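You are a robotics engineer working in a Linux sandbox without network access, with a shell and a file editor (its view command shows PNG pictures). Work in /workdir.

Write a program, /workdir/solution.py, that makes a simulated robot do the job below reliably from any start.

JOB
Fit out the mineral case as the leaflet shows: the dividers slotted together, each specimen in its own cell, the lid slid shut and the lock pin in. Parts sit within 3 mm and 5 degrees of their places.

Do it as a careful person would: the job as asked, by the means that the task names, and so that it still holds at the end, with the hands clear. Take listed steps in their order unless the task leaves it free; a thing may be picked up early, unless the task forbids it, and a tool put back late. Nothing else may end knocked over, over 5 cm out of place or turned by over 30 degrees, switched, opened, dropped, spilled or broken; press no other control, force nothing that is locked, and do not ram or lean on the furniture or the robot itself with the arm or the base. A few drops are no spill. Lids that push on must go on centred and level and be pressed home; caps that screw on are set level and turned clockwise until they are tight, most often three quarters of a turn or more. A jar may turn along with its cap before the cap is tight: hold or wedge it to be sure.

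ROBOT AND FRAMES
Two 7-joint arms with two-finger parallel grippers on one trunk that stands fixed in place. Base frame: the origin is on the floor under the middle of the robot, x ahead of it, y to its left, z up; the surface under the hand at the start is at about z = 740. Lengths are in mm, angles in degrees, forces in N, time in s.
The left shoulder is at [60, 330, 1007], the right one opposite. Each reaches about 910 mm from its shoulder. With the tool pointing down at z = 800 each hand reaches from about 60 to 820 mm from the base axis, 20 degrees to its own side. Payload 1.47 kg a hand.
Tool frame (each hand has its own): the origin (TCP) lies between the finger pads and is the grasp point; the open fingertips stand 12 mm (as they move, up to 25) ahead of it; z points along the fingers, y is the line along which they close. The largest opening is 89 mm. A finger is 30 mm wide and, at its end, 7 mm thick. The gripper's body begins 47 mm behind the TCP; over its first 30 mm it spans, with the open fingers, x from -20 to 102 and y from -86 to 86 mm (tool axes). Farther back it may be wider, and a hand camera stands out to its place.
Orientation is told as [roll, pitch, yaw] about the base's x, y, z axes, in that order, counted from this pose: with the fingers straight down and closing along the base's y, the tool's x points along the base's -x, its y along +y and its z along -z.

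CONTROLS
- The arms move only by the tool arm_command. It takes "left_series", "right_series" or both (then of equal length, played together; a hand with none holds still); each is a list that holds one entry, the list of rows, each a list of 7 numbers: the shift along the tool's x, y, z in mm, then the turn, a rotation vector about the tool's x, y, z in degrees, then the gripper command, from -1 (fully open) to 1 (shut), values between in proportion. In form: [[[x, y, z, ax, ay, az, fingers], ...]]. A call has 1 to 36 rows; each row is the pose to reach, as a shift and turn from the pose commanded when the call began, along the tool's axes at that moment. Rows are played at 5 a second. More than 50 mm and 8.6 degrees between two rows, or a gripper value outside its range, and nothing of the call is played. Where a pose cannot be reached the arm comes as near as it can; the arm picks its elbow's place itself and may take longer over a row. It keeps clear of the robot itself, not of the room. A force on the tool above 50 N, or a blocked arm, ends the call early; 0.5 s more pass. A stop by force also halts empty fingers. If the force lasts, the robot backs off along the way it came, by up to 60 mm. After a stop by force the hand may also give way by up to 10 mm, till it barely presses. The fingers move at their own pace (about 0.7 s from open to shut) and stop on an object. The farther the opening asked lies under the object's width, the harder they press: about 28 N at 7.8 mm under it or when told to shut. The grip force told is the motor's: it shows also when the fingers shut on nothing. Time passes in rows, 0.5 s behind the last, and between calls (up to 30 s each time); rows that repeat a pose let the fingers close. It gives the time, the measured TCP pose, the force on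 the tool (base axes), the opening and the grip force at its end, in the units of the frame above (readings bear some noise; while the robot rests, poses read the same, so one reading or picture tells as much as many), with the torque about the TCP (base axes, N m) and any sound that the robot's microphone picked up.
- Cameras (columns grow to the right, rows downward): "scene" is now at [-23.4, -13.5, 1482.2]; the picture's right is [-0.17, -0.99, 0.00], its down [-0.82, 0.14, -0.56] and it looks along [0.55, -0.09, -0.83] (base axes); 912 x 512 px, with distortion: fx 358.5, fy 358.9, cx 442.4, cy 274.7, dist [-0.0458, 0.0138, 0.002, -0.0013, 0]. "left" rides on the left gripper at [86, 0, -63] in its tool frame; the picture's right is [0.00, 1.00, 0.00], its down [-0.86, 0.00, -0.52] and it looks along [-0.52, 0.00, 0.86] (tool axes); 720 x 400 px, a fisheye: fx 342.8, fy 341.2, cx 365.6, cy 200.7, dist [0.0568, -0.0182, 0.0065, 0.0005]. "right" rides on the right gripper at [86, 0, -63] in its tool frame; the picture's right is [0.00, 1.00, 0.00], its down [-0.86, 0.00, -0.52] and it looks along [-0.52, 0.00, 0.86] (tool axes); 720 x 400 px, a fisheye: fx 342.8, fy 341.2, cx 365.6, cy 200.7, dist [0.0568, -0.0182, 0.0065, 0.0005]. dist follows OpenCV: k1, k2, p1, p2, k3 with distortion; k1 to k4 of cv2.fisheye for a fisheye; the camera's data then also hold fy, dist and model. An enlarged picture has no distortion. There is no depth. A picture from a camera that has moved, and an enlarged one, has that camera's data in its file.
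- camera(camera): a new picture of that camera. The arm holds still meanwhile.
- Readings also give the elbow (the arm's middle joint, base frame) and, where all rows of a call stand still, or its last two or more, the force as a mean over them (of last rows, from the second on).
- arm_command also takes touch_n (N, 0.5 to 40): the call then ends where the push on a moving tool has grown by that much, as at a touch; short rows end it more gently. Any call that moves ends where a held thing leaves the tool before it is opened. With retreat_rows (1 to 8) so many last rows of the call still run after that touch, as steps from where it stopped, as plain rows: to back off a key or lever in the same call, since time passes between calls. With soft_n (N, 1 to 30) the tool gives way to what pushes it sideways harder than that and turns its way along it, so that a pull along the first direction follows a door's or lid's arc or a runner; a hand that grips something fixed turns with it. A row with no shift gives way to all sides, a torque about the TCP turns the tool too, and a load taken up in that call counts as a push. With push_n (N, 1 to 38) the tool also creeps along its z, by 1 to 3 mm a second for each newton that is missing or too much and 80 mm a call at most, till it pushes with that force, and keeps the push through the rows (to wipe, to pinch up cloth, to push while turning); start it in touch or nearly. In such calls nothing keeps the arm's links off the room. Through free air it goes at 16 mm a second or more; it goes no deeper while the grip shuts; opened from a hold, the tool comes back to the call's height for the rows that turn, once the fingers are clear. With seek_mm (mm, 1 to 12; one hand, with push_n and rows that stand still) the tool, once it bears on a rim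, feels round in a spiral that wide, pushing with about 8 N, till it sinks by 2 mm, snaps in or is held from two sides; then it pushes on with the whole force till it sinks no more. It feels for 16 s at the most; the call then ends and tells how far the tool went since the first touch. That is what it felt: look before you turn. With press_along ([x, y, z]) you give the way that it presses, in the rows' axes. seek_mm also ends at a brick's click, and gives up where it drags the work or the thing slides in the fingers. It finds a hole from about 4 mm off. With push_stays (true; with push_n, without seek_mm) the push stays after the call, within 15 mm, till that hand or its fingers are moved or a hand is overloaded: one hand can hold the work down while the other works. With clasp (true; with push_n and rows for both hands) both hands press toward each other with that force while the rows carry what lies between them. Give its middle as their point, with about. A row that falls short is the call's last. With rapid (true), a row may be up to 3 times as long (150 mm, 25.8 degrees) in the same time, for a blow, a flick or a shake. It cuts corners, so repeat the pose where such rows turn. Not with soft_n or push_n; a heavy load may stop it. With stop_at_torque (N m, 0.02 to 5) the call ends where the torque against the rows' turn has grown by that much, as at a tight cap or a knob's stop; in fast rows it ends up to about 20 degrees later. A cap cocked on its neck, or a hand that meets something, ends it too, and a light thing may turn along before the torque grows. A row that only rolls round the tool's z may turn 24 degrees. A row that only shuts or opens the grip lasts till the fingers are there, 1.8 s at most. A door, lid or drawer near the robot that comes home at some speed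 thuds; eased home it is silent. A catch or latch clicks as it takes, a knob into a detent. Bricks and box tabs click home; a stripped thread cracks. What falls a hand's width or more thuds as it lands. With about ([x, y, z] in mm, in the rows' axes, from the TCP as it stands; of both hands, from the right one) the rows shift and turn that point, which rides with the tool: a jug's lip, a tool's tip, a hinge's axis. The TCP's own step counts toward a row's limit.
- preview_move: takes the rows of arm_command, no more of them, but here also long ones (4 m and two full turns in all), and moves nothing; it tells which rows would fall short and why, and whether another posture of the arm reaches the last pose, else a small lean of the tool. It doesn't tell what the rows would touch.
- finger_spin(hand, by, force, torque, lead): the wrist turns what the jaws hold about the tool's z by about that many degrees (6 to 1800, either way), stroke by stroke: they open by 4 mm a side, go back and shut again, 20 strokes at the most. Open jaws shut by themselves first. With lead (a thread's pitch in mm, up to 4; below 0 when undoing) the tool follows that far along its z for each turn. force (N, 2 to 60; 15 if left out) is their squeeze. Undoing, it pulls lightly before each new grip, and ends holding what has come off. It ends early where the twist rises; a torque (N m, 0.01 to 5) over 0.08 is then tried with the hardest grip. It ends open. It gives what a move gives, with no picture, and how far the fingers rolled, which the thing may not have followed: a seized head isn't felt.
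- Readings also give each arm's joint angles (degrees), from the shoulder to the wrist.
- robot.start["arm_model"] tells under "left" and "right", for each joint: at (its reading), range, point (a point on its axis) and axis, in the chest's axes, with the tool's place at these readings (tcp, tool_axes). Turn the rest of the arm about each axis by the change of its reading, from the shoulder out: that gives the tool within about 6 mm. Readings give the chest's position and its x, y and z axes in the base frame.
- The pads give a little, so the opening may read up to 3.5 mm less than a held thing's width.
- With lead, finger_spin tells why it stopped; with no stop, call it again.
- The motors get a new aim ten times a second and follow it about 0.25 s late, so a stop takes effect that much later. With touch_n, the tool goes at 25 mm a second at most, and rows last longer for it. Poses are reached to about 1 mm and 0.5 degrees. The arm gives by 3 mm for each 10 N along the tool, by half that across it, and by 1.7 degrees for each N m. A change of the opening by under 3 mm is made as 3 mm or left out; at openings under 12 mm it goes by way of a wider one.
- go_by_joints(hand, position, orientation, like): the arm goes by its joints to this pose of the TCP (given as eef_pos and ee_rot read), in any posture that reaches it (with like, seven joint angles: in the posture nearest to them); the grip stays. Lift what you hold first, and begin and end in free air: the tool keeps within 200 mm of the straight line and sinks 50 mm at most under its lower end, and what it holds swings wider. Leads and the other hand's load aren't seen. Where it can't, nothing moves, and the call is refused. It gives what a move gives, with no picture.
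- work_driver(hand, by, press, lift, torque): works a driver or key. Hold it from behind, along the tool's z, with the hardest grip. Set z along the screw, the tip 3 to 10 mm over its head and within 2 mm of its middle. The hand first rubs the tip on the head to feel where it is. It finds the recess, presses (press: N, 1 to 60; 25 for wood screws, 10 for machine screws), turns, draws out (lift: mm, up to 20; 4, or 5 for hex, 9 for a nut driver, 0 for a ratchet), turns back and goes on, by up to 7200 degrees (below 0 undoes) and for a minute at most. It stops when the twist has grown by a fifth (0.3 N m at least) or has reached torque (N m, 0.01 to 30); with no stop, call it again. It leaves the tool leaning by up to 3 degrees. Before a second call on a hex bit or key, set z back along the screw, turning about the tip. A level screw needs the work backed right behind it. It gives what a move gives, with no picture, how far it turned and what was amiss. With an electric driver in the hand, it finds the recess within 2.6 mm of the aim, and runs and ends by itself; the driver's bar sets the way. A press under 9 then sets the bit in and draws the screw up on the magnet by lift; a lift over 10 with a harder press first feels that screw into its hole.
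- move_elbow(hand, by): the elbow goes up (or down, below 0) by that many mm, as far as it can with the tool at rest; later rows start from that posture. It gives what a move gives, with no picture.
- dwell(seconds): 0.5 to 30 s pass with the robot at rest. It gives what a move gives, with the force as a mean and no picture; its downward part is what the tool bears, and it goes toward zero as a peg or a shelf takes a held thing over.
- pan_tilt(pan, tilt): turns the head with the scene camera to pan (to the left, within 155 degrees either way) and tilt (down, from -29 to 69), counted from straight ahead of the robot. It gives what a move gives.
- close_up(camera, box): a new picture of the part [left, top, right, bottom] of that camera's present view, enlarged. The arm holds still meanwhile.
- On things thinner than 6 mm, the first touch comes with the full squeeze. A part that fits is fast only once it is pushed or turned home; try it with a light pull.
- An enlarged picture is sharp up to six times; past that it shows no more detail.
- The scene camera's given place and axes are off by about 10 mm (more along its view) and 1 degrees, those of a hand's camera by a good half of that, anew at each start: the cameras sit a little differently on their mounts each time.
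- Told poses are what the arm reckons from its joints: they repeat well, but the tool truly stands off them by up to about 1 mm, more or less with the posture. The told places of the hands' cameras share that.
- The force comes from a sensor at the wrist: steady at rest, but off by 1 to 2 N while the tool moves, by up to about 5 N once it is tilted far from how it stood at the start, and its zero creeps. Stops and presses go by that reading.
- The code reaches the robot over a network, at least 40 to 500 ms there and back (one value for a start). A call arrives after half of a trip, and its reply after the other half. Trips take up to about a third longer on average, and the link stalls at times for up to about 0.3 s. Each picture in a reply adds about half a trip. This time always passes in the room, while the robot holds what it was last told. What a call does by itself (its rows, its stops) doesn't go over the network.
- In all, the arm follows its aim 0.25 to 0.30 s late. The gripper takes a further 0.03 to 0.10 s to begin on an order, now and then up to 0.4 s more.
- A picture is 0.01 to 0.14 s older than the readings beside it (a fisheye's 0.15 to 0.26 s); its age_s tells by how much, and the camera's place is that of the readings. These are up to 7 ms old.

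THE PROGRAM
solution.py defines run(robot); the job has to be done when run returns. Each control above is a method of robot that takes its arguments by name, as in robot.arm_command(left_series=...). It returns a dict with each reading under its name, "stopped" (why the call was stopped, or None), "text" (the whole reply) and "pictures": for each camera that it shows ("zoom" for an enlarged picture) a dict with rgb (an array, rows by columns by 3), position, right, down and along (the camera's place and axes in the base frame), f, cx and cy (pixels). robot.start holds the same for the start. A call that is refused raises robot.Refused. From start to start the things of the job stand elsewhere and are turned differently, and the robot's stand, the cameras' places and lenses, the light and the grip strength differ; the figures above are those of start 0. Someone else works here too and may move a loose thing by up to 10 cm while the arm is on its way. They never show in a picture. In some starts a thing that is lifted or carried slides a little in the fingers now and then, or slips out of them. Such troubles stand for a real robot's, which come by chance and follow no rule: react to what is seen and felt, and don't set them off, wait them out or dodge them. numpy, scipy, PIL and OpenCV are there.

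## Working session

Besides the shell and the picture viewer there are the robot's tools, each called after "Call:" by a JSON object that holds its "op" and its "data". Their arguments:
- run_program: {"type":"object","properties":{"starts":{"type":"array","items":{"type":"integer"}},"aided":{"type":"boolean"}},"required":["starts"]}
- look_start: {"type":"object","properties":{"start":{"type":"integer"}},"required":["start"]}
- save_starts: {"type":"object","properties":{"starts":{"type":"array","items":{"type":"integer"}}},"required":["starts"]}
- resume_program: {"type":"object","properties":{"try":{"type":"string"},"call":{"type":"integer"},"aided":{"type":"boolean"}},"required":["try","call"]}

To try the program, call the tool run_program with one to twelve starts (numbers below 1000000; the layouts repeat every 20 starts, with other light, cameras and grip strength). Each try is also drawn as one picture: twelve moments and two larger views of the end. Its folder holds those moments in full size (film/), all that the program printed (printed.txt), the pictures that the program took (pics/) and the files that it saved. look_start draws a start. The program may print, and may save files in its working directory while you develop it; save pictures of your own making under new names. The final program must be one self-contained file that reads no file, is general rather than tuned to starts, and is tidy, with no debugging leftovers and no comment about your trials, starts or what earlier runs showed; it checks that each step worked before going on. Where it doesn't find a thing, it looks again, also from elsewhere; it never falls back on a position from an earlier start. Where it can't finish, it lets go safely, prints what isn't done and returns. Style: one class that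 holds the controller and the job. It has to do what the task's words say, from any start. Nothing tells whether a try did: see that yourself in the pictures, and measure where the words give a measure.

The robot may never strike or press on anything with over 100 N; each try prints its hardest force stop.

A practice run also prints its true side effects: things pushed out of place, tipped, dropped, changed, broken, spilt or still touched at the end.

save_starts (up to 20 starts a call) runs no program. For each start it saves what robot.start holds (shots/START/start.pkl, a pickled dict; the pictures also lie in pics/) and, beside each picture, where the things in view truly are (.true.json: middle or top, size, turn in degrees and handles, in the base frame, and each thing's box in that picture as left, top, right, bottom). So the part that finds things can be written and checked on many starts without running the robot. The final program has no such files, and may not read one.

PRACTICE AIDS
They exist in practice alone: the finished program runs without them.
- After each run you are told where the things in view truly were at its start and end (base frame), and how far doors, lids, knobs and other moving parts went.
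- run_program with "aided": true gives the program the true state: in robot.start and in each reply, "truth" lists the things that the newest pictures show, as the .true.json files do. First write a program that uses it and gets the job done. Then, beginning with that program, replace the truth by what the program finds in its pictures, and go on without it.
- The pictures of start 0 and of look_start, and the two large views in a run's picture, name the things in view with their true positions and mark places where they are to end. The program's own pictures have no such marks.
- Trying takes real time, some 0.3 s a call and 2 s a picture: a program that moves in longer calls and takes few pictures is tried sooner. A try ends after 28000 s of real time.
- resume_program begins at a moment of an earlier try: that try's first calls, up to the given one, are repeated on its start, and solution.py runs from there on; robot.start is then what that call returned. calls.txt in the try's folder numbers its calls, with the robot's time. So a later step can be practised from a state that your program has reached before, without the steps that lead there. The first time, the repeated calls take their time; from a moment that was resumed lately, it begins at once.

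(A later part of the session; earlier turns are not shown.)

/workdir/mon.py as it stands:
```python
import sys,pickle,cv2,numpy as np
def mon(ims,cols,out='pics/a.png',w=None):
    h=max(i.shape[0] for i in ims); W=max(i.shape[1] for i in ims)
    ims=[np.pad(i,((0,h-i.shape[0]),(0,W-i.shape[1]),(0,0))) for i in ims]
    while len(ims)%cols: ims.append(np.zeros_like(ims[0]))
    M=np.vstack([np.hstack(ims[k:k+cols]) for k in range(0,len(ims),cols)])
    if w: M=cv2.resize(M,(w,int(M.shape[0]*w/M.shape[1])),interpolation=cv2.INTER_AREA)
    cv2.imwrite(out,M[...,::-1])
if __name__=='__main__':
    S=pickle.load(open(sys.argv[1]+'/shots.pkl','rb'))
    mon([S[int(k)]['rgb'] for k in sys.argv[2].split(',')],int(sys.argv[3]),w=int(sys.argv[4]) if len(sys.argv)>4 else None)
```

```bash
cd /workdir; cat src/50_fit.py src/60_table.py
```

```text
    # ---------------------------------------------------------------- fitting models to pictures

    def in_sight(self, model, eye):
        """Which of a model's points count for an eye at this place in the model's frame."""
        return (((eye - model.points) * model.facing).sum(1) >= 0.0) & ~self.hidden(model.points, eye, model.boxes)

    def match_edges(self, view, model, pose, reach):
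        """For each model point in sight, the likeliest edge within reach (mm) across it."""
        eye = apply(inv(pose), self.eye(view)[:3, 3])
        to_eye = rot("x", np.degrees(np.arctan2(-eye[1], eye[2])) if model.turned else 0.0)
        points = apply(to_eye, model.points)
        pixels = self.project(view, apply(pose, points))
        keep = self.shows(view, apply(pose, points), pixels, 6.0) & self.in_sight(model, eye)
        if keep.sum() < 4:
            return None
        points, pixels = points[keep], pixels[keep]
        tangent = self.project(view, apply(pose, points + 0.5 * apply(to_eye, model.along[keep]))) - pixels
        tangent /= norm(tangent, axis=1)[:, None] + 1e-9
        normal = np.c_[tangent[:, 1], -tangent[:, 0]]
        scale = view.focal[0] / norm(points - eye, axis=1)
        span = reach * scale.mean() + 1.5
        offsets = np.arange(-np.ceil(span) - 1.0, np.ceil(span) + 1.1, 0.5)
        profile = 0.0
        for along in np.linspace(-1.0, 1.0, 3) * np.clip(0.6 * scale.mean(), 1.0, 3.0):
            at = (pixels[:, None] + offsets[:, None] * normal[:, None] + along * tangent[:, None]).astype(np.float32)
            profile = profile + cv2.remap(view.tone, at[..., 0], at[..., 1], cv2.INTER_CUBIC,
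                                          borderMode=cv2.BORDER_REPLICATE) / 3.0
        if model.shade:
            profile = model.shade(profile)
        change, offsets = profile[:, 2:] - profile[:, :-2], offsets[1:-1]
        strength = change if model.shade else norm(change, axis=-1)
        peaks = (strength[:, 1:-1] >= strength[:, 2:]) & (strength[:, 1:-1] > strength[:, :-2])
        merit = peaks * strength[:, 1:-1] * np.exp(-0.5 * (offsets[1:-1] / (0.7 * span)) ** 2)
        rows, best = np.arange(len(merit)), merit.argmax(1) + 1
        before, at_peak, after = (strength[rows, best + k] for k in (-1, 0, 1))
        offset = offsets[best] + 0.25 * np.clip((before - after) / np.minimum(before - 2 * at_peak + after, -1e-6), -2, 2)
        found = peaks.any(1) & (at_peak > max(0.15, 2.0 * np.percentile(abs(strength), 25)))
        return SimpleNamespace(view=view, points=points, index=model.index[keep], normal=normal,
                               pixels=pixels + normal * offset[:, None], scale=scale, found=found)

    def misses(self, match, pose, correction=None):
        """The distances in mm from the model's edges to the matched ones."""
        off = self.project(match.view, apply(pose, match.points), correction) - match.pixels
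        return (off * match.normal).sum(1) / match.scale

    @staticmethod
    def solve(residuals, values, spread, weight, tolerance):
        """Robust Gauss-Newton steps; spread says how far each value is expected to be from zero."""
        spread = np.asarray(spread, float)
        free = np.flatnonzero(spread)
        values, error = values.copy(), residuals(values)
        slopes = np.stack([(residuals(values + 0.01 * np.eye(len(values))[k]) - error) / 0.01 for k in free], 1)
        stiffness = (0.3 / spread[free]) ** 2
        for _ in range(8):
            weighted = slopes.T * weight / (1.0 + (error / tolerance) ** 2)
            step = np.linalg.solve(weighted @ slopes + np.diag(stiffness), -weighted @ error - stiffness * values[free])
            values[free] += step
            error = error + slopes @ step
        return values

    def track(self, model, pose, views, spread=ON_TABLE, reach=3.0, pivot=(0.0, 0.0, 0.0)):
        """Pulls a pose onto the pictures' edges. Its score is the share of points that then agree."""
        def moved(values):
            return pose @ shift(*pivot) @ nudge(values) @ shift(*np.negative(pivot))

        values = np.zeros(6)
        for distance in (reach, 0.7 * reach, 0.5 * reach, 1.0, 0.7):
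            matches = [match for view in views if (match := self.match_edges(view, model, moved(values), distance))]
            if not matches:
                return SimpleNamespace(pose=pose, score=0.0, seen=0, agree=np.zeros(0, bool), index=np.zeros(0, int))
            found = np.concatenate([match.found for match in matches])
            values = self.solve(lambda trial: np.concatenate([self.misses(match, moved(trial)) for match in matches]),
                                values, spread, found, 0.25 * distance)
        agree = np.concatenate([match.found & (abs(self.misses(match, moved(values))) < 0.3 + 0.5 / match.scale)
                                for match in matches])
        return SimpleNamespace(pose=moved(values), score=agree.mean(), seen=len(agree), agree=agree,
                               index=np.concatenate([match.index for match in matches]))

    def edge_field(self, views, points, cell, shade):
        """Edge directions on a lattice as complex numbers: of the gradient if a shade is given,
        else at twice its angle, which leaves out which side is the brighter."""
        total, count = 0.0, 0.0
        for view in views:
            blur = 0.4 * cell * view.focal[0] / norm(points.mean((0, 1)) - view.told[:3, 3])
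            tone, shown = self.sample(view, points, cv2.GaussianBlur(view.tone, (0, 0), max(blur, 0.3)))
            tone = shade(tone) if shade else tone
            field = (cv2.Sobel(tone, cv2.CV_32F, 1, 0) + 1j * cv2.Sobel(tone, cv2.CV_32F, 0, 1)) / 8.0
            if shade:
                field /= abs(field) + 0.35
            else:
                field = (field ** 2).sum(-1)
                field /= abs(field) + 0.06
            total, count = total + field * shown, count + shown
        return (total / np.maximum(count, 1)).astype(np.complex64)

    def search(self, model, views, frame, span, yaws, cell, count=1, apart=6.0):
        """The poses in the frame's xy plane, within span of its origin, where the model's level
        edges correlate best with the pictures; the best comes first."""
        level = abs(model.along[:, 2]) < 0.1
        spots = model.points[level, 0] + 1j * model.points[level, 1]
        across = 1j * (model.along[level, 0] + 1j * model.along[level, 1])
        heights = np.round(model.points[level, 2] / 2.0)
        extent = np.broadcast_to(span, 2)
        size = [fft.next_fast_len(int(2 * (half + abs(spots).max()) / cell) + 4) for half in extent]
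        xs, ys = ((np.arange(n) - n // 2) * cell for n in size)
        layers = [(chosen, fft.fft2(self.edge_field(
            views, self.lattice(frame, xs, ys, model.points[level, 2][chosen].mean()), cell, model.shade)))
            for chosen in (heights == height for height in np.unique(heights))]
        inside = (abs(xs) <= extent[0]) & (abs(ys) <= extent[1])[:, None]
        power = 1 if model.shade else 2
        candidates = []
        for yaw in yaws:
            turn, spectrum = np.exp(1j * np.radians(yaw)), 0.0
            shown = self.in_sight(model, apply(inv(frame @ rot("z", yaw)), self.eye(views[0])[:3, 3]))[level]
            for layer, field in layers:
                chosen = layer & shown
                at = spots[chosen] * turn / cell
                template = np.zeros(field.shape, np.complex64)
                np.add.at(template, (np.round(at.imag).astype(int), np.round(at.real).astype(int)),
                          (across[chosen] * turn) ** power)
                spectrum = spectrum + field * fft.fft2(template).conj()
            score = np.where(inside, fft.ifft2(spectrum).real / shown.sum(), -1.0).astype(np.float32)
            rows, columns = np.nonzero(inside & (score >= cv2.dilate(score, np.ones((5, 5), np.uint8))))
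            best = np.argsort(-score[rows, columns])[:count]
            candidates += [(score[r, c], xs[c] + 1j * ys[r], turn) for r, c in zip(rows[best], columns[best])]
        kept = []
        for score, place, turn in sorted(candidates, key=lambda candidate: -candidate[0]):
            if all(abs(place - other) + abs(turn - other_turn) * abs(spots).max() > apart for _, other, other_turn in kept):
                kept.append((score, place, turn))
                if len(kept) == count:
                    break
        return [SimpleNamespace(pose=frame @ flat(place.real, place.imag, 0.0, np.angle(turn, deg=True)), match=score)
                for score, place, turn in kept]

    def find(self, model, views, frame, span, yaws, cell, tries=4, spread=ON_TABLE):
        """The best fit that tracking makes of the search's best candidates."""
        fits = [self.track(model, candidate.pose, views, spread, reach=2.5 * max(cell, 1.0))
                for candidate in self.search(model, views, frame, span, yaws, cell, tries)]
        return max(fits, key=lambda fit: fit.score - 5.0 / (fit.seen + 1))

    def adjust_camera(self, camera, model, pose, sightings, pose_spread, camera_spread):
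        """Corrects a camera's mount and focal length, and the model's pose, so that all views agree.
        A sighting is a view with the model's fit to that view alone."""
        values = np.r_[np.zeros(6), self.correction[camera]]
        matches = [self.match_edges(view, model, fit.pose, 0.8) for view, fit in sightings]
        for tolerance in (8.0, 2.0, 0.6, 0.3, 0.3):
            values = self.solve(
                lambda trial: np.concatenate([self.misses(match, pose @ nudge(trial), trial[6:]) for match in matches]),
                values, np.r_[pose_spread, camera_spread], np.concatenate([match.found for match in matches]), tolerance)
        self.correction[camera] = values[6:]
        return pose @ nudge(values)

    # ---------------------------------------------------------------- the map of the table

    def map_table(self):
        """Marks all that is not bare felt, and measures the distances to the cards that stand behind."""
        points = self.lattice(np.eye(4), MAP_X, MAP_Y, TABLE)
        rgb = cv2.GaussianBlur(self.sample(self.look("scene"), points)[0], (0, 0), 0.8) + 10.0
        middle = (abs(points[..., 0] - 540.0) < 110.0) & (abs(points[..., 1]) < 350.0)
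        tone = np.log(rgb / np.median(rgb[middle], 0))
        hue = tone - tone.mean(-1, keepdims=True)
        other = ndimage.binary_opening((norm(hue, axis=-1) > 0.13) | (tone.mean(-1) > 0.5), np.ones((2, 2)))
        patches, _ = ndimage.label(ndimage.binary_opening(~other, np.ones((3, 3))))
        self.occupied = ~np.isin(patches, patches[middle & (patches > 0)])
        if self.loose.get("lid"):
            self.occupied |= self.area(self.loose["lid"][0], 130.0, 94.0)
        pale = ndimage.binary_fill_holes((tone[..., 2] > 0.6) & (points[..., 0] > 560.0) | (points[..., 0] > 990.0))
        self.to_cards = 5.0 * ndimage.distance_transform_edt(~ndimage.binary_opening(pale, np.ones((15, 15))))

    def area(self, pose, half_x, half_y):
        """The map's cells within a rectangle about this pose."""
        local = self.lattice(inv(pose), MAP_X, MAP_Y)
        return (abs(local[..., 0]) < half_x) & (abs(local[..., 1]) < half_y)

    @staticmethod
    def map_at(layer, points):
        rows, columns = (np.clip(np.round((points[..., k] - axis[0]) / 5.0).astype(int), 0, len(axis) - 1)
                         for k, axis in ((1, MAP_Y), (0, MAP_X)))
        return layer[rows, columns]

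    def clear_of_cards(self, points, margin):
        """The cards lean back, so a point may lie the farther behind their feet the higher it is."""
        return self.map_at(self.to_cards, points - np.outer(points[:, 2] - TABLE, (CARD_SLOPE, 0, 0))).min() > margin

    def specimen_areas(self):
        return {name: self.area(poses[0], 33.0, 33.0) for name, poses in self.loose.items() if name in CELLS and poses}

    def free_spots(self, near, room, taken=False):
        """Spots of bare felt with that much room round them; the near and roomy ones come first."""
        blocked = np.any([self.occupied | taken | self.area(self.case, 130.0, 100.0), *self.specimen_areas().values()], 0)
        clearance = 5.0 * ndimage.distance_transform_edt(np.pad(~blocked, 1))[1:-1:3, 1:-1:3]
        points = self.lattice(np.eye(4), MAP_X, MAP_Y, TABLE)[::3, ::3][clearance > room]
        cost = norm(points[:, :2] - near[:2], axis=1) - 4.0 * np.minimum(clearance[clearance > room], room + 25.0)
        return points[np.argsort(cost)]

    # ---------------------------------------------------------------- finding the parts

    def table_views(self):
        self.park()
        return [self.look("scene", corners((x - 190, x + 190), (y - 270, y + 270), TABLE))
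                for x in (380, 680) for y in (320, -90, -500)]

    def survey(self):
        """Finds the case and all loose parts with the scene camera."""
        views = self.table_views()
        fit = self.find(self.case_model(), views, self.case, 130.0, np.arange(-30, 31, 2), 2.0)
        if norm(step_of(inv(self.case) @ fit.pose)) > 4.0:
            self.case = fit.pose
        left = [kind for number, (kind, _) in enumerate(DIVIDER_SEATS) if number not in self.seated]
        whole = flat(540.0, -100.0, TABLE, 0.0), (330.0, 680.0)
        self.loose = {name: self.spot(name, views, *whole) for name in {*left, "pin", *["lid"] * (not self.lid_on)}}
        self.map_table()
        self.loose.update(self.spot_specimens(views, *whole))

    def beside_case(self, pose, margin):
        x, y, _ = abs(apply(inv(self.case), pose[:3, 3]))
        return x > 122.5 + margin or y > 92.0 + margin

    def spot(self, name, views, frame, span):
        """Places where a part seems to lie, the likeliest first."""
        if name in CELLS:
            return self.spot_specimens(views, frame, span).get(name, [])
        model = self.models[name]
        if name == "lid":
            found = self.search(model, views, frame, span, np.arange(0, 360, 2), 2.5, 8, 60.0)
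            return [it.pose for it in found if self.beside_case(it.pose, 40.0) and it.match > 0.5][:2]
        frame = frame @ shift(0, 0, 7.0)
        if name == "pin":
            found = self.search(model, views, frame, span, np.arange(0, 360, 10), 1.5, 12, 40.0)
            return [it.pose for it in found if self.beside_case(it.pose, 0.0) and it.match > 0.35][:3]
        found = self.search(model, views, frame, span, np.arange(0, 180, 1.5), 1.5, 8, 20.0)
        return [it.pose for it in found if self.beside_case(it.pose, 10.0) and it.match > 0.45][:4]

    def spot_specimens(self, views, frame, span):
        """Finds specimens by their square bases and names them by their colours."""
        model, names = self.models["base"], [name for name in CELLS if name not in self.filled]
        if not names:
            return {}
        found = self.search(model, views, frame, span, np.arange(0, 90, 6), 1.5, 24, 55.0)
        poses = [self.track(model, it.pose, views).pose for it in found if it.match > 0.6
                 and self.beside_case(it.pose, 15.0) and self.map_at(self.to_cards, it.pose[:3, 3]) > 0.0]
        unlike = np.array([self.unlikeness(self.colour(views, pose), names) for pose in poses]).reshape(-1, len(names))
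        return {names[column]: [self.label_to_front(views, poses[row], 1.55)]
                for row, column in zip(*linear_sum_assignment(np.minimum(unlike, 6.0))) if unlike[row, column] < 6.0}

    def colour(self, views, pose):
        """A specimen's colour against that of its own base, which cancels the light's."""
        def values(points):
            return np.concatenate([rgb[shown] for rgb, shown in (self.sample(view, points) for view in views)] + [np.ones((1, 3))])

        across = np.linspace(-7.0, 7.0, 8)
        mineral = values(np.vstack([self.lattice(pose, across, across, z) for z in (10, 14, 18)]))
        base = values(np.vstack([self.lattice(pose @ rot("z", turn), np.linspace(-20, 20, 15), [20.0], BASE_TOP)
                                 for turn in (0, 90, 180, 270)]))
        return np.log((np.median(mineral, 0) + 10.0) / (np.percentile(base, 65, axis=0) + 10.0))

    @staticmethod
    def unlikeness(colour, names):
        off = np.array([colour - COLOURS[name] for name in names])
        return np.hypot(norm(off - off.mean(1, keepdims=True), axis=1) / 0.12, off.mean(1) / 0.3)

    def label_to_front(self, views, pose, threshold):
        """Turns a specimen's pose so that the side with the print is its front. If no side
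        shows print above the threshold, the label lies behind the mineral."""
        sides, prints = [pose @ rot("z", turn) for turn in (0, 90, 180, 270)], []
        strip = self.lattice(np.eye(4), np.arange(-14.0, 14.1, 0.5), np.arange(-21.0, -16.9, 0.5), BASE_TOP)
        for side in sides:
            contrasts, seen = [], 0.0
            for view in views:
                tone, shown = self.sample(view, apply(side, strip), view.tone.mean(-1))
                shown &= ~self.hidden(strip.reshape(-1, 3), apply(inv(side), self.eye(view)[:3, 3]),
                                      [(-14, 14, -13, 15, BASE_TOP, 28)]).reshape(shown.shape)
                seen = max(seen, shown.mean())
                if shown.mean() > 0.4:
                    change = 100.0 * abs(tone[:, 2:] - tone[:, :-2]) / tone[:, 1:-1]
                    contrasts.append(np.percentile(change[shown[:, 1:-1]], 65))
            prints.append(max(contrasts, default=threshold - 0.3 * seen))
        return sides[int(np.argmax(prints))]

    def candidates(self, name):
        """Where to look for a part: where it was seen, where a new survey sees it, and where
        the hands' cameras see it from above."""
        yield from list(self.loose.get(name, []))
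        self.survey()
        yield from list(self.loose.get(name, []))
        behind = self.case[:2, 3] + (150.0, 0.0)
        for x, y in [behind] + [(x, y) for y in (-550, -200, 100, 380) for x in (420, 640)]:
            for hand in SHOULDER if y < 0 else reversed(SHOULDER):
                if (pose := self.viewpoint(hand, (x, y, TABLE), 220.0)) is not None:
                    self.go(hand, pose, FULL_GAP)
                    yield from self.spot(name, [self.look(hand)], flat(x - 30.0, y, TABLE, 0.0), (170.0, 260.0))[:1]
                    break

    def inspect(self, hand, name, pose):
        """A part's exact pose from a close-up, or None if it is not about there."""
        model = self.models["base" if name in CELLS else name]
        view = self.look(hand, np.vstack([apply(shift(*offset) @ pose, model.points)
                                          for offset in corners((-15, 15), (-15, 15))]))
        if name in DIVIDER_LENGTH:
            fit = self.find(model, [view], pose, (25.0, 14.0), np.arange(-3, 3.1, 1), 1.0, spread=FLAT_ON_TABLE)
        elif name == "lid":
            fit = self.find(model, [view], pose, 25.0, np.arange(-4, 4.1, 1), 1.5, spread=FLAT_ON_TABLE)
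        else:
            fit = self.find(model, [view], pose, 22.0, np.arange(-20, 21, 4), 1.0, spread=FLAT_ON_TABLE)
        if fit.score < 0.7:
            return None
        return self.label_to_front([view], fit.pose, 6.0) if name in CELLS else fit.pose

    def approach(self, name, plan, opening, distance):
        """Brings a hand over a part. plan names the hand and the grip for a pose of the part."""
        for pose in self.candidates(name):
            for _ in range(3):
                if (choice := plan(pose)) is None:
                    break
                hand, grip = choice
                self.go(hand, pose @ grip @ shift(0, 0, -distance), opening)
                expected, pose = pose, self.inspect(hand, name, pose)
                if pose is None:
                    break
                if norm(step_of(inv(expected) @ pose)) < 15.0:
                    others = [other for other in self.loose.get(name, []) if norm((other - pose)[:2, 3]) > 20.0]
                    self.loose[name] = [pose] + others
                    return hand, grip, pose
        raise RuntimeError("it is nowhere to be seen within reach")
```

```bash
cd /workdir; cat src/70_case.py; cat ed.py; cat lg; cat off.py
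```

```text
    # ---------------------------------------------------------------- the case

    def prepare(self):
        """Finds the case, calibrates all three cameras on it and surveys the table."""
        for hand in reversed(SHOULDER):
            self.go_by_joints(hand, *PARKED[hand])
        self.active = None
        self.robot.pan_tilt(pan=-6.0, tilt=54.0)
        self.lens["scene"] = self.robot.camera(camera="scene")["pictures"]["scene"]
        model = self.case_model()
        found = self.search(model, self.table_views(), flat(520.0, -100.0, TABLE, 0.0), (300.0, 500.0),
                            np.arange(0, 180, 2), 2.5, 3, 120.0)
        for candidate in found:
            self.case = candidate.pose
            if self.calibrate("right") or self.calibrate("right"):
                break
        else:
            raise RuntimeError("the case is nowhere to be seen")
        self.require(self.calibrate("left") or self.calibrate("left"), "the left camera does not see the case")
        self.park()
        view = self.look("scene", apply(self.case, CASE_OUTLINE), 30.0)
        fit = self.sight_case(view, [self.case], 50.0, (-20, -10, 0, 10, 20))
        self.require(fit.score > 0.5, "the scene camera does not see the case")
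        self.adjust_camera("scene", model, self.case, [(view, fit)], (0, 0, 0, 0, 0, 0), (10, 10, 15, 1, 1, 1, 0.3))
        self.survey()

    def sight_case(self, view, poses, span, heights):
        """The case as a camera sees it whose place is not yet known exactly."""
        return max((self.find(self.case_model(), [view], pose @ shift(0, 0, height), span, np.arange(-4, 4.1, 1),
                              1.5, 4, NEARLY_LEVEL) for pose in poses for height in heights), key=lambda fit: fit.score)

    def calibrate(self, hand):
        """Looks at the case from five sides and corrects the hand's camera so that they agree."""
        self.use(hand)
        model, case, sightings = self.case_model(), self.case, []
        for distance, turn, side in ((200, 0, -60), (200, 0, 60), (160, 80, 0), (160, -80, 0), (130, 0, 0)):
            if (pose := self.viewpoint(hand, case[:3, 3], distance, turn, side)) is None:
                continue
            self.go(hand, pose, FULL_GAP)
            view = self.look(hand, apply(case, 1.2 * CASE_OUTLINE + (0, 0, RIM)))
            if sightings:
                fit = self.sight_case(view, [case], 30.0, (-1.5, 1.5))
            else:
                rough = self.search(model, [view], case, 110.0, np.arange(-4, 4.1, 2), 2.5)[0].pose
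                fit = self.sight_case(view, [rough, rough @ rot("z", 180.0)], 25.0, (-9, -4.5, 0, 4.5, 9))
            if fit.score > 0.6:
                case = flat(*fit.pose[:3, 3], yaw_of(fit.pose))
                sightings.append((view, fit))
            elif not sightings:
                return False
        if len(sightings) < 4:
            return False
        self.case = flat(*case[:2, 3], TABLE, yaw_of(case))
        for _ in range(2):
            self.case = self.adjust_camera(hand, model, self.case, sightings, (30, 30, 0, 0, 0, 5), (6, 6, 6, 1, 1, 1, 1))
            sightings = [(view, self.track(model, self.case, [view], (1, 1, 1, 0.3, 0.3, 0.3), 1.5)) for view, _ in sightings]
        if all(fit.score > 0.6 and norm(step_of(inv(self.case) @ fit.pose)) < 2.5 for _, fit in sightings):
            return True
        self.correction[hand] = np.zeros(7)
        return False

    def refit_case(self, view):
        """Follows a small shift of the case. Tells whether the view shows it there."""
        fit = self.track(self.case_model(), self.case, [view], FLAT_ON_TABLE, 2.5)
        if fit.score > 0.5:
            self.case = flat(*fit.pose[:2, 3], TABLE, yaw_of(fit.pose))
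        return fit.score > 0.5

    def locate_case(self, hand):
        """Looks from high up for a case that has been shifted."""
        pose = self.viewpoint(hand, self.case[:3, 3], 210.0)
        self.require(pose is not None, "the case is out of sight")
        self.go(hand, pose)
        fit = self.find(self.case_model(), [self.look(hand)], self.case, 120.0, np.arange(-30, 31, 2), 2.0)
        self.require(fit.score > 0.5, "the case is not where it was")
        self.case = fit.pose

    def bring_case(self, suitable):
        """Slides the case over the felt, if need be, till it stands where suitable(case, spare) holds."""
        for _ in range(8):
            if suitable(self.case, 0.0):
                return
            self.survey()
            path = self.plan_slide(suitable)
            swept = np.any([self.area(pose, 135.0, 105.0) for pose in path[2:]], 0)
            in_the_way = [name for name, area in self.specimen_areas().items()
                          if (area & swept & ~self.area(self.case, 140.0, 110.0)).any()]
            for name in in_the_way:
                self.relay(name, *self.approach(name, lambda pose: self.choose(SPECIMEN_GRIPS, [pose]), 46.0, 65.0), swept)
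            self.slide_case(path)
        raise RuntimeError("the case could not be brought within reach")

    def plan_slide(self, suitable):
        """The cheapest path to a suitable pose, in steps of 10 mm and 6 degrees. It keeps to bare
        felt, but at a price it crosses specimens, which can be moved, and the strip that the case hides."""
        own = self.area(self.case, 140.0, 110.0)
        eye = np.array(self.lens["scene"]["position"])
        shadow = shift(*(self.case[:2, 3] - eye[:2]) * RIM / (eye[2] - TABLE - RIM), 0.0) @ self.case
        doubtful = np.any([self.area(shadow, 148.0, 115.0) & (self.to_cards > 50.0), *self.specimen_areas().values()], 0)
        fixed = self.occupied & ~own & ~ndimage.binary_dilation(doubtful, iterations=2)
        turns, steps = np.arange(-180.0, 181.0, 6.0), np.arange(-300.0, 301.0, 10.0)
        places = self.lattice(shift(*self.case[:3, 3]), steps, steps)
        reach = np.arange(-170.0, 171.0, 5.0)
        cost = []
        for turn in turns:
            local = self.lattice(rot("z", -yaw_of(self.case) - turn), reach, reach)
            footprint = ((abs(local[..., 0]) < 132.0) & (abs(local[..., 1]) < 101.0)).astype(np.float32)
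            blocked, hindered = (self.map_at(cv2.filter2D(layer.astype(np.float32), -1, footprint), places) > 0.5
                                 for layer in (fixed, doubtful & ~own))
            cost.append(1.0 + 10.0 * hindered + 1e4 * blocked)
        cost = np.array(cost)
        index = np.arange(cost.size).reshape(cost.shape)
        first, second = (np.concatenate([np.delete(index, end, axis).ravel() for axis in range(3)]) for end in (-1, 0))
        graph = csr_matrix((cost.flat[first] + cost.flat[second], (first, second)), (cost.size, cost.size))
        distance, before = csgraph.dijkstra(graph, False, cost.size // 2, True, limit=5e3)

        def state(node):
            turn, row, column = np.unravel_index(node, cost.shape)
            return np.r_[places[row, column], yaw_of(self.case) + turns[turn]]

        goals = index[::2, ::2, ::2][np.isfinite(distance).reshape(cost.shape)[::2, ::2, ::2]]
        nodes = [next((node for node in goals[np.argsort(distance[goals])] if suitable(flat(*state(node)), 15.0)), None)]
        self.require(nodes[0] is not None, "there is no room to slide the case to")
        while before[nodes[0]] >= 0:
            nodes.insert(0, before[nodes[0]])
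        states = np.pad([state(node) for node in nodes], ((1, 1), (0, 0)), "edge")
        return [flat(*smooth) for smooth in ndimage.uniform_filter1d(states, 3, 0, mode="nearest")]

    def slide_case(self, path):
        """Pinches a wall and takes the case along the path for as long as that grip can follow."""
        def steps(option):
            hand, grip = option
            return next((k for k, pose in enumerate(path) if not self.usable(hand, pose @ grip, 3.0)), len(path))

        hand, grip = max(((hand, grip) for hand in SHOULDER for grip in WALL_GRIPS), key=steps)
        path = path[:steps((hand, grip))]
        self.require(len(path) > 2, "no wall of the case is within reach")
        self.go(hand, self.case @ grip @ shift(0, 0, -70), 25.0)
        view = self.look(hand)
        fit = self.find(self.case_model(), [view], self.case, 10.0, (-2, -1, 0, 1, 2), 1.0)
        self.require(fit.score > 0.5, "the case is not where it was")
        self.grasp(hand, fit.pose @ grip, (4.0, 13.0), 25.0)
        self.load = None
        arrived = self.move(hand, *(pose @ grip for pose in path), stride=7.0, turn=3.0)
        self.case = self.aim[hand] @ inv(grip)
        self.case = flat(*self.case[:2, 3], TABLE, yaw_of(self.case))
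        self.release(hand, 25.0)
        self.locate_case(hand)
        self.require(arrived, "the case stuck on its way")

    def fillable(self, case, spare):
        """Whether the right hand reaches all cells."""
        return all(self.choose(SQUARE_GRIPS, [case @ cell], ["right"], spare) for cell in CELLS.values())

    def lid_way(self, case):
        return [case @ shift(x, 0.0, LEDGE) for x in (240.0, 120.0, 0.0)]

    def closable(self, case, spare):
        """Whether a hand can take the lid from where it lies and slide it in, and the pin can follow."""
        outline = apply(case, corners((122.5, 240.0, 365.0), (-86, 86), LEDGE))
        front = MAP_X[np.argmin(self.occupied.all(0))]
        return (outline[:, 0].min() > front - 60.0 + spare and self.clear_of_cards(outline, 20.0 + spare)
                and any(self.can_lean(hand, case @ PIN_SEAT, spare) for hand in SHOULDER)
                and any(self.choose([grip], self.loose["lid"][:1], [hand])
                        and self.choose([grip], self.lid_way(case), [hand], spare)
                        for grip in LID_GRIPS for hand in SHOULDER))

    def align(self, hand, seat, held, height, measure):
        """Carries the load to that height over its seat in the case and finds both again.
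        measure(view, pose) tells the load's true pose. Returns its pose in the tool's frame."""
        for _ in range(3):
            self.carry(hand, shift(0, 0, height) @ self.case @ seat @ inv(held))
            view = self.look(hand, apply(self.aim[hand], [(92, 0, 11), (-50, 0, 11), (20, 80, 40), (20, -80, 40)]), 0.0)
            if self.refit_case(view):
                return inv(view.tool) @ measure(view, view.tool @ held)
            self.locate_case(hand)
        raise RuntimeError("the case is not to be seen under the hand")

def sub(f,a,b,n=1):
    import glob; f=glob.glob('/workdir/src/'+f+'*')[0] if not f.endswith('.py') else f
    s=open(f).read(); assert s.count(a)==n,(f,a,s.count(a)); open(f,'w').write(s.replace(a,b))
def between(f,a,b,new):
    import glob; f=glob.glob('/workdir/src/'+f+'*')[0]
    s=open(f).read(); i=s.index(a); j=s.index(b,i+1) if b else len(s); open(f,'w').write(s[:i]+new+s[j:])
#!/bin/bash
# lg RUN [from-pattern] [n]: compact log
f=$(ls -d /workdir/runs/$1*|head -1)/log.txt
sed -E 's/ q\[[^]]*\]//; s/stopped in row ([0-9]+) \((left|right) hand\): /r\1 /; s/the force on the tool changed by/dF/' $f | awk -v p="${2:-=====}" '$0~p{f=1} f' | head -${3:-60} | cut -c1-${W:-190}
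from lab import *
from mon import mon
def job_for(start):
    return MineralCaseJob(SimpleNamespace(start=pickle.load(open(f'/workdir/shots/{start%20}/start.pkl','rb'))))
def views_of(J,run):
    V=[]
    for p in pickle.load(open(run+'/shots.pkl','rb')):
        v=J.view_of(p['cam'],p); v.tag=p.get('tag'); v.truth=p.get('truth'); v.obj=p.get('obj'); v.gap=p.get('gap'); V.append(v)
    return V
def replay(run):
    import glob
    run=glob.glob(f'/workdir/runs/{run}')[0]
    J=job_for(int(run.split('start')[-1].split('_')[0])); return J,load_views(run)
def at(J,v):
    for k,x in v.state.items(): setattr(J,k,x)
    return v
def draw(J,v,items,im=None):
    im=v.rgb.astype(np.uint8).copy() if im is None else im
    for m,P in items:
        W=apply(P,m.points);uv=J.project(v,W);ok=J.shows(v,W,uv)&J.in_sight(m,apply(inv(P),J.eye(v)[:3,3]))
        for u in uv[ok]: cv2.circle(im,tuple((u*8).round().astype(int).tolist()),9,(0,255,255),-1,cv2.LINE_AA,3)
    return im
```

```bash
cd /workdir; cat src/80_job.py
```

```text
    # ---------------------------------------------------------------- dividers

    def seat_divider(self, number):
        self.bring_case(self.fillable)
        kind, seat = DIVIDER_SEATS[number]
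        half, grip = DIVIDER_LENGTH[kind] / 2.0, DIVIDER_GRIP[kind]

        def better_end(pose):
            return min((np.eye(4), rot("z", 180.0)), key=lambda end: abs(self.roll("right", pose @ end @ grip)))

        def measure(view, pose):
            sides = [((1 - half, -2, 20), (49 - half, -2, 20), 1.0), ((49 - half, 2, 20), (1 - half, 2, 20), 1.0)]
            end = [((-half, 1.2, 20), (-half, -1.2, 20), 0.1)]
            for edges, shade, spread, reach in ((sides, "wood on red", (0, 5, 0, 0, 0, 0), 5.0),
                                                (sides, "wood on red", (0, 5, 0, 0, 5, 0), 1.5),
                                                (end, "wood on green", (10, 0, 0, 0, 0, 0), 5.0)):
                model = self.edge_model(self.outline(edges, 0.0), [], shade=SHADES[shade])
                pose = self.track(model, pose, [view], spread, reach, (grip[0, 3], 0.0, 14.0)).pose
            return pose

        hand, chosen, pose = self.approach(
            kind, lambda pose: self.choose([better_end(pose) @ grip], [pose], ["right"]), 18.0, 110.0)
        self.grasp(hand, pose @ chosen, (1.0, 6.0), 14.0)
        self.lift(hand)
        self.loose[kind].pop(0)
        seat, held = seat @ better_end(self.case @ seat), inv(grip)
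        for _ in range(3):
            held = self.align(hand, seat @ shift(6, 0, 0), held, 52.0, measure)
            goal = self.case @ seat @ inv(held)
            self.move(hand, shift(0, 0, 48) @ goal)
            above = self.feel(hand, shift(0, 0, -4) @ goal, 6.0, 3.0) - 4.0
            if 1.5 < above < 14.0:
                above = self.feel(hand, shift(0, 0, -8) @ goal, 20.0) - 8.0
            if above < 1.5:
                self.release(hand, 14.0)
                self.seated.append(number)
                return
        raise RuntimeError("it does not go into its slots")

    # ---------------------------------------------------------------- specimens

    def place_specimen(self, name):
        self.bring_case(self.fillable)

        def direct(pose):
            return self.choose(SQUARE_GRIPS, [pose, self.case @ CELLS[name]], ["right"]) or self.choose(
                SQUARE_GRIPS, [pose, self.case @ CELLS[name]], ["left"])

        def plan(pose):
            return direct(pose) or self.choose(SPECIMEN_GRIPS, [pose])

        for _ in range(3):
            hand, grip, pose = self.approach(name, plan, 46.0, 65.0)
            if tilt_of(grip) < 1.0 and abs(grip[1, 1]) > 0.9 and self.usable(hand, self.case @ CELLS[name] @ grip):
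                break
            self.relay(name, hand, grip, pose)
        else:
            raise RuntimeError("no hand reaches both it and its cell")
        held = self.pick_specimen(hand, grip, pose)
        for _ in range(3):
            held = self.align(hand, CELLS[name], held, 52.0, self.held_specimen)
            goal = self.case @ CELLS[name] @ inv(held)
            self.move(hand, shift(0, 0, 49) @ goal)
            self.feel(hand, shift(0, 0, 25) @ goal, 4.0, 4.0)
            if self.feel(hand, shift(0, 0, 15) @ goal, 3.0, 1.5) < 1.5 and self.feel(hand, shift(0, 0, -1.5) @ goal, 4.0) < 6.0:
                self.release(hand, self.gap(hand) + 5.0, 75.0)
                self.filled.append(name)
                del self.loose[name]
                self.refit_case(self.look(hand))
                return
        raise RuntimeError("it does not go into its cell")

    def pick_specimen(self, hand, grip, pose):
        """Lifts a specimen and returns its pose in the tool's frame."""
        self.grasp(hand, pose @ grip, (14.0, 36.0), 46.0)
        self.lift(hand, 15.0)
        view = self.look(hand, apply(self.aim[hand] @ inv(grip), corners((-32, 32), (-32, 32))))
        fit = self.find(self.models["specimen"], [view], view.tool @ inv(grip) @ shift(0, 2, 0), 6.0,
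                        np.arange(-12, 13, 3), 0.7, 4, (5, 5, 3, 0, 0, 10))
        return inv(view.tool) @ fit.pose

    def held_specimen(self, view, pose):
        """A specimen can slide in the fingers only along their pads."""
        model = self.models["specimen"]
        fits = [self.track(model, pose @ shift(x, 0, z), [view], (5, 0, 5, 0, 0, 0), 1.5)
                for z in (0, -2, -4, -6, 2) for x in (0, -3, 3)]
        fit = max(fits, key=lambda fit: fit.score - 0.01 * norm(fit.pose[:3, 3] - pose[:3, 3]))
        return self.track(model, fit.pose, [view], (1, 1, 0, 0, 0, 3), 0.7).pose

    def relay(self, name, hand, grip, pose, taken=False):
        """Moves a specimen to a free spot from which the right hand can take it to its cell."""
        cell = self.case @ CELLS[name]
        upright = [option for option in SQUARE_GRIPS if self.usable("right", cell @ option)] or SQUARE_GRIPS
        places = (flat(*spot, yaw_of(pose) + turn)
                  for spot in self.free_spots((pose[:3, 3] + cell[:3, 3]) / 2.0, 48.0, taken)
                  for turn in (0, 30, -30, 60, -60, 90, -90, 135, -135, 180))
        place = next((place for place in places if self.usable(hand, place @ grip, 10.0)
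                      and self.choose(upright, [place], ["right"], 40.0)), None)
        self.require(place is not None, "there is no free spot to pass it on")
        self.grasp(hand, pose @ grip, (14.0, 40.0), 46.0)
        self.lift(hand)
        self.set_down(hand, place @ grip)
        self.loose[name] = [place]

    # ---------------------------------------------------------------- lid and pin

    def slide_lid(self):
        self.approach("lid", lambda pose: self.choose(LID_GRIPS, [pose]), 36.0, 150.0)
        self.bring_case(self.closable)
        hand, grip, pose = self.approach(
            "lid", lambda pose: self.choose(LID_GRIPS, [pose, *self.lid_way(self.case)]), 36.0, 150.0)
        self.grasp(hand, pose @ grip, (11.0, 19.0), 36.0)
        self.lift(hand)
        self.loose["lid"] = []

        def nose_at(x, z, dip):
            return self.case @ shift(x, 0, LEDGE + z) @ rot("y", -dip) @ shift(-LID_NOSE, 0, 0) @ grip

        ready = nose_at(117.0, 25.0, 1.5)
        if abs(self.roll(hand, ready) - self.roll(hand, self.aim[hand])) > 40.0:
            for end in (self.aim[hand], ready):
                self.carry(hand, flat(420.0, SHOULDER[hand][1], CRUISE, 180.0 - self.roll(hand, end) - yaw_of(grip))
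                           @ shift(*-grip[:3, 3]) @ grip)
        self.carry(hand, ready)
        self.look(hand)
        self.look("scene", apply(self.case, corners((60, 200), (-110, 110), LEDGE)))
        self.move(hand, nose_at(117.0, 8.0, 1.5), stride=6.0)
        self.require(self.feel(hand, nose_at(117.0, -3.0, 1.5), 6.0, 3.0) < 5.0, "the lid does not come down on the wall")
        for x, z, dip in ((107, -3, 1.5), (97, -2, 1.2), (80, -1, 0.8), (50, 0, 0.4), (20, 0.3, 0.1), (-100, 0.4, 0)):
            self.require(self.feel(hand, nose_at(x, z, dip), 6.0, 4.0) < 3.0, "the lid jams in its grooves")
        self.load = None
        self.lid_on = True
        self.feel(hand, nose_at(LID_NOSE - 3.0, 0.4, 0.0), 8.0)
        self.release(hand, 36.0)

    def can_lean(self, hand, pin, spare=0.0):
        """Whether the hand can take the leaning grip on the pin, with the lean across its forearm."""
        pose = pin @ LEANING_PIN_GRIP
        return self.usable(hand, pose, spare) and 45.0 + spare < abs(self.roll(hand, pose)) < 135.0 - spare

    def insert_pin(self):
        """The pin lies flat and has to end upright, so it is gripped with the tool leaning by about
        half a right angle, and put in with the tool leaning the other way."""
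        self.survey()
        hand = next((hand for hand in SHOULDER if self.can_lean(hand, self.case @ PIN_SEAT)), None)
        self.require(hand, "the lock's hole is out of reach")
        seat = self.find_hole(hand)
        pose = self.lay_pin_ready(hand)
        goal = pose @ LEANING_PIN_GRIP
        self.go(hand, shift(0, 0, 60) @ goal, 32.0)
        self.move(hand, shift(0, 0, 12) @ goal)
        self.require(self.feel(hand, shift(0, 0, -8) @ goal, 3.0, 2.0) < 16.0, "the fingers met something beside the pin")
        self.move(hand, shift(0, 0, 1) @ self.aim[hand])
        self.shut(hand, (10.0, 16.0), 32.0)
        view = self.look(hand, apply(pose, corners((-30, 40), (-30, 30))))
        fit = self.track(self.models["pin"], pose, [view])
        self.require(fit.score > 0.5, "the pin is not seen in the fingers")
        held = inv(view.tool) @ fit.pose
        self.require(self.move(hand, shift(0, 0, 25) @ self.aim[hand], stride=7.0), "it was lost as it was lifted")
        self.carry(hand, shift(0, 0, PIN_SHAFT + 30.0) @ seat @ inv(held))
        self.move(hand, shift(0, 0, PIN_SHAFT + 5.0) @ seat @ inv(held))
        view = self.look(hand, apply(seat, corners((-45, 15), (-30, 30))))
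        self.track(self.models["pin"], view.tool @ held, [view], (3, 2, 0, 0, 0, 3))
        self.require(self.feel(hand, shift(0, 0, 12) @ seat @ inv(held), 4.0, 2.0) < 8.0, "the pin does not find its hole")
        self.release(hand, 24.0)
        self.require(self.press_pin(hand, seat) < 1.5, "the pin does not go home")

    def find_hole(self, hand):
        """The pin's place in the lid's handle, from a close look at the shut lid."""
        lid = self.case @ shift(0, 0, LEDGE)
        choice = self.choose(grips(HOLE_X - 20.0, 0, 125.0, (180, 90, 270, 0)), [lid], [hand])
        self.require(choice, "the lock's hole is out of sight")
        self.go(hand, lid @ choice[1], 36.0)
        view = self.look(hand, apply(lid, corners((30, 135), (-95, 95), HANDLE_TOP)))
        fit = self.find(self.models["lid"], [view], lid, 15.0, (-2, -1, 0, 1, 2), 1.0, spread=FLAT_ON_TABLE)
        self.require(fit.score > 0.6, "the lid is not seen on the case")
        return fit.pose @ shift(0, 0, -LEDGE) @ PIN_SEAT

    def lay_pin_ready(self, hand):
        """Lays the pin where that hand has room to take it with the leaning grip, unless it lies so."""
        def ready(pose, spare):
            behind = self.lattice(pose, np.arange(-180.0, -35.0, 10.0), np.arange(-70.0, 71.0, 10.0))
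            return self.can_lean(hand, pose, spare) and not self.map_at(self.occupied, behind).any()

        def plan(pose):
            return self.choose(PIN_GRIPS, [pose], [hand]) or self.choose(PIN_GRIPS, [pose])

        for _ in range(3):
            taker, grip, pose = self.approach("pin", plan, 32.0, 75.0)
            if taker == hand and ready(pose, 0.0):
                return pose
            places = (flat(x, y, TABLE + 7.0, self.bearing(hand, shift(x, y, 0)) + turn)
                      for x, y, _ in self.free_spots(pose[:3, 3], 50.0) for turn in (-90, 90))
            place = next((place for place in places if ready(place, 25.0) and self.usable(taker, place @ grip, 10.0)
                          and self.choose(PIN_GRIPS, [place], [hand], 25.0)), None)
            self.require(place is not None, "there is no room to take the pin up")
            self.grasp(taker, pose @ grip, (10.0, 16.0), 32.0)
            self.lift(taker)
            self.set_down(taker, place @ grip)
            self.loose["pin"] = [place]
        raise RuntimeError("the pin does not stay where it is laid")

    def press_pin(self, hand, seat):
        """Presses the pin's head with the shut fingers. Returns how far it then stands above its place."""
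        lid = seat @ inv(PIN_SEAT)
        top = grips(HOLE_X, 0, LEDGE + HANDLE_TOP + PIN_HEAD + self.fingertip(0.0) - 25.0, (180, 90, 270, 0))
        choice = self.choose(top, [lid], [hand])
        self.require(choice, "the pin's head is out of reach")
        goal = lid @ choice[1]
        self.go(hand, shift(0, 0, 30) @ goal, 0.0)
        self.look(hand, apply(seat, corners((-45, 15), (-30, 30))))
        above = self.feel(hand, shift(0, 0, -6) @ goal, 6.0) - 6.0
        if above > 1.0:
            above = self.feel(hand, shift(0, 0, -12) @ goal, 30.0) - 12.0
        self.move(hand, shift(0, 0, 50) @ goal)
        self.look(hand, apply(seat, corners((-45, 15), (-30, 30))))
        return above

    # ---------------------------------------------------------------- the job

    def let_go(self):
        """Puts back what the working hand still holds, and draws the hand clear."""
        hand = self.active
        if hand is None:
            return
        if self.load and self.gap(hand) > 1.5:
            try:
                self.set_down(hand, self.load.origin)
                return
            except RuntimeError as trouble:
                print(f"It could not be put back: {trouble}.")
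        self.release(hand, max(self.grip[hand], self.gap(hand) + 8.0))

    def attempt(self, step, *arguments):
        """Does a step; after trouble it lets go, looks at the table anew and tries again."""
        for number in range(5):
            try:
                if number and step != self.prepare:
                    self.survey()
                step(*arguments)
                return True
            except (RuntimeError, self.robot.Refused) as trouble:
                print(f"{step.__name__}{arguments}: {trouble}.")
                self.let_go()
        return False

    def run(self):
        steps = [("finding the case", self.prepare)]
        steps += [(f"divider {number + 1}", self.seat_divider, number) for number in range(len(DIVIDER_SEATS))]
        steps += [(name, self.place_specimen, name) for name in CELLS]
        steps += [("the lid", self.slide_lid), ("the pin", self.insert_pin)]
        while steps and self.attempt(*steps[0][1:]):
            steps.pop(0)
        self.park()
        print("Not done: " + ", ".join(step[0] for step in steps) if steps else "The case is fitted out and locked.")


def run(robot):
    MineralCaseJob(robot).run()
```

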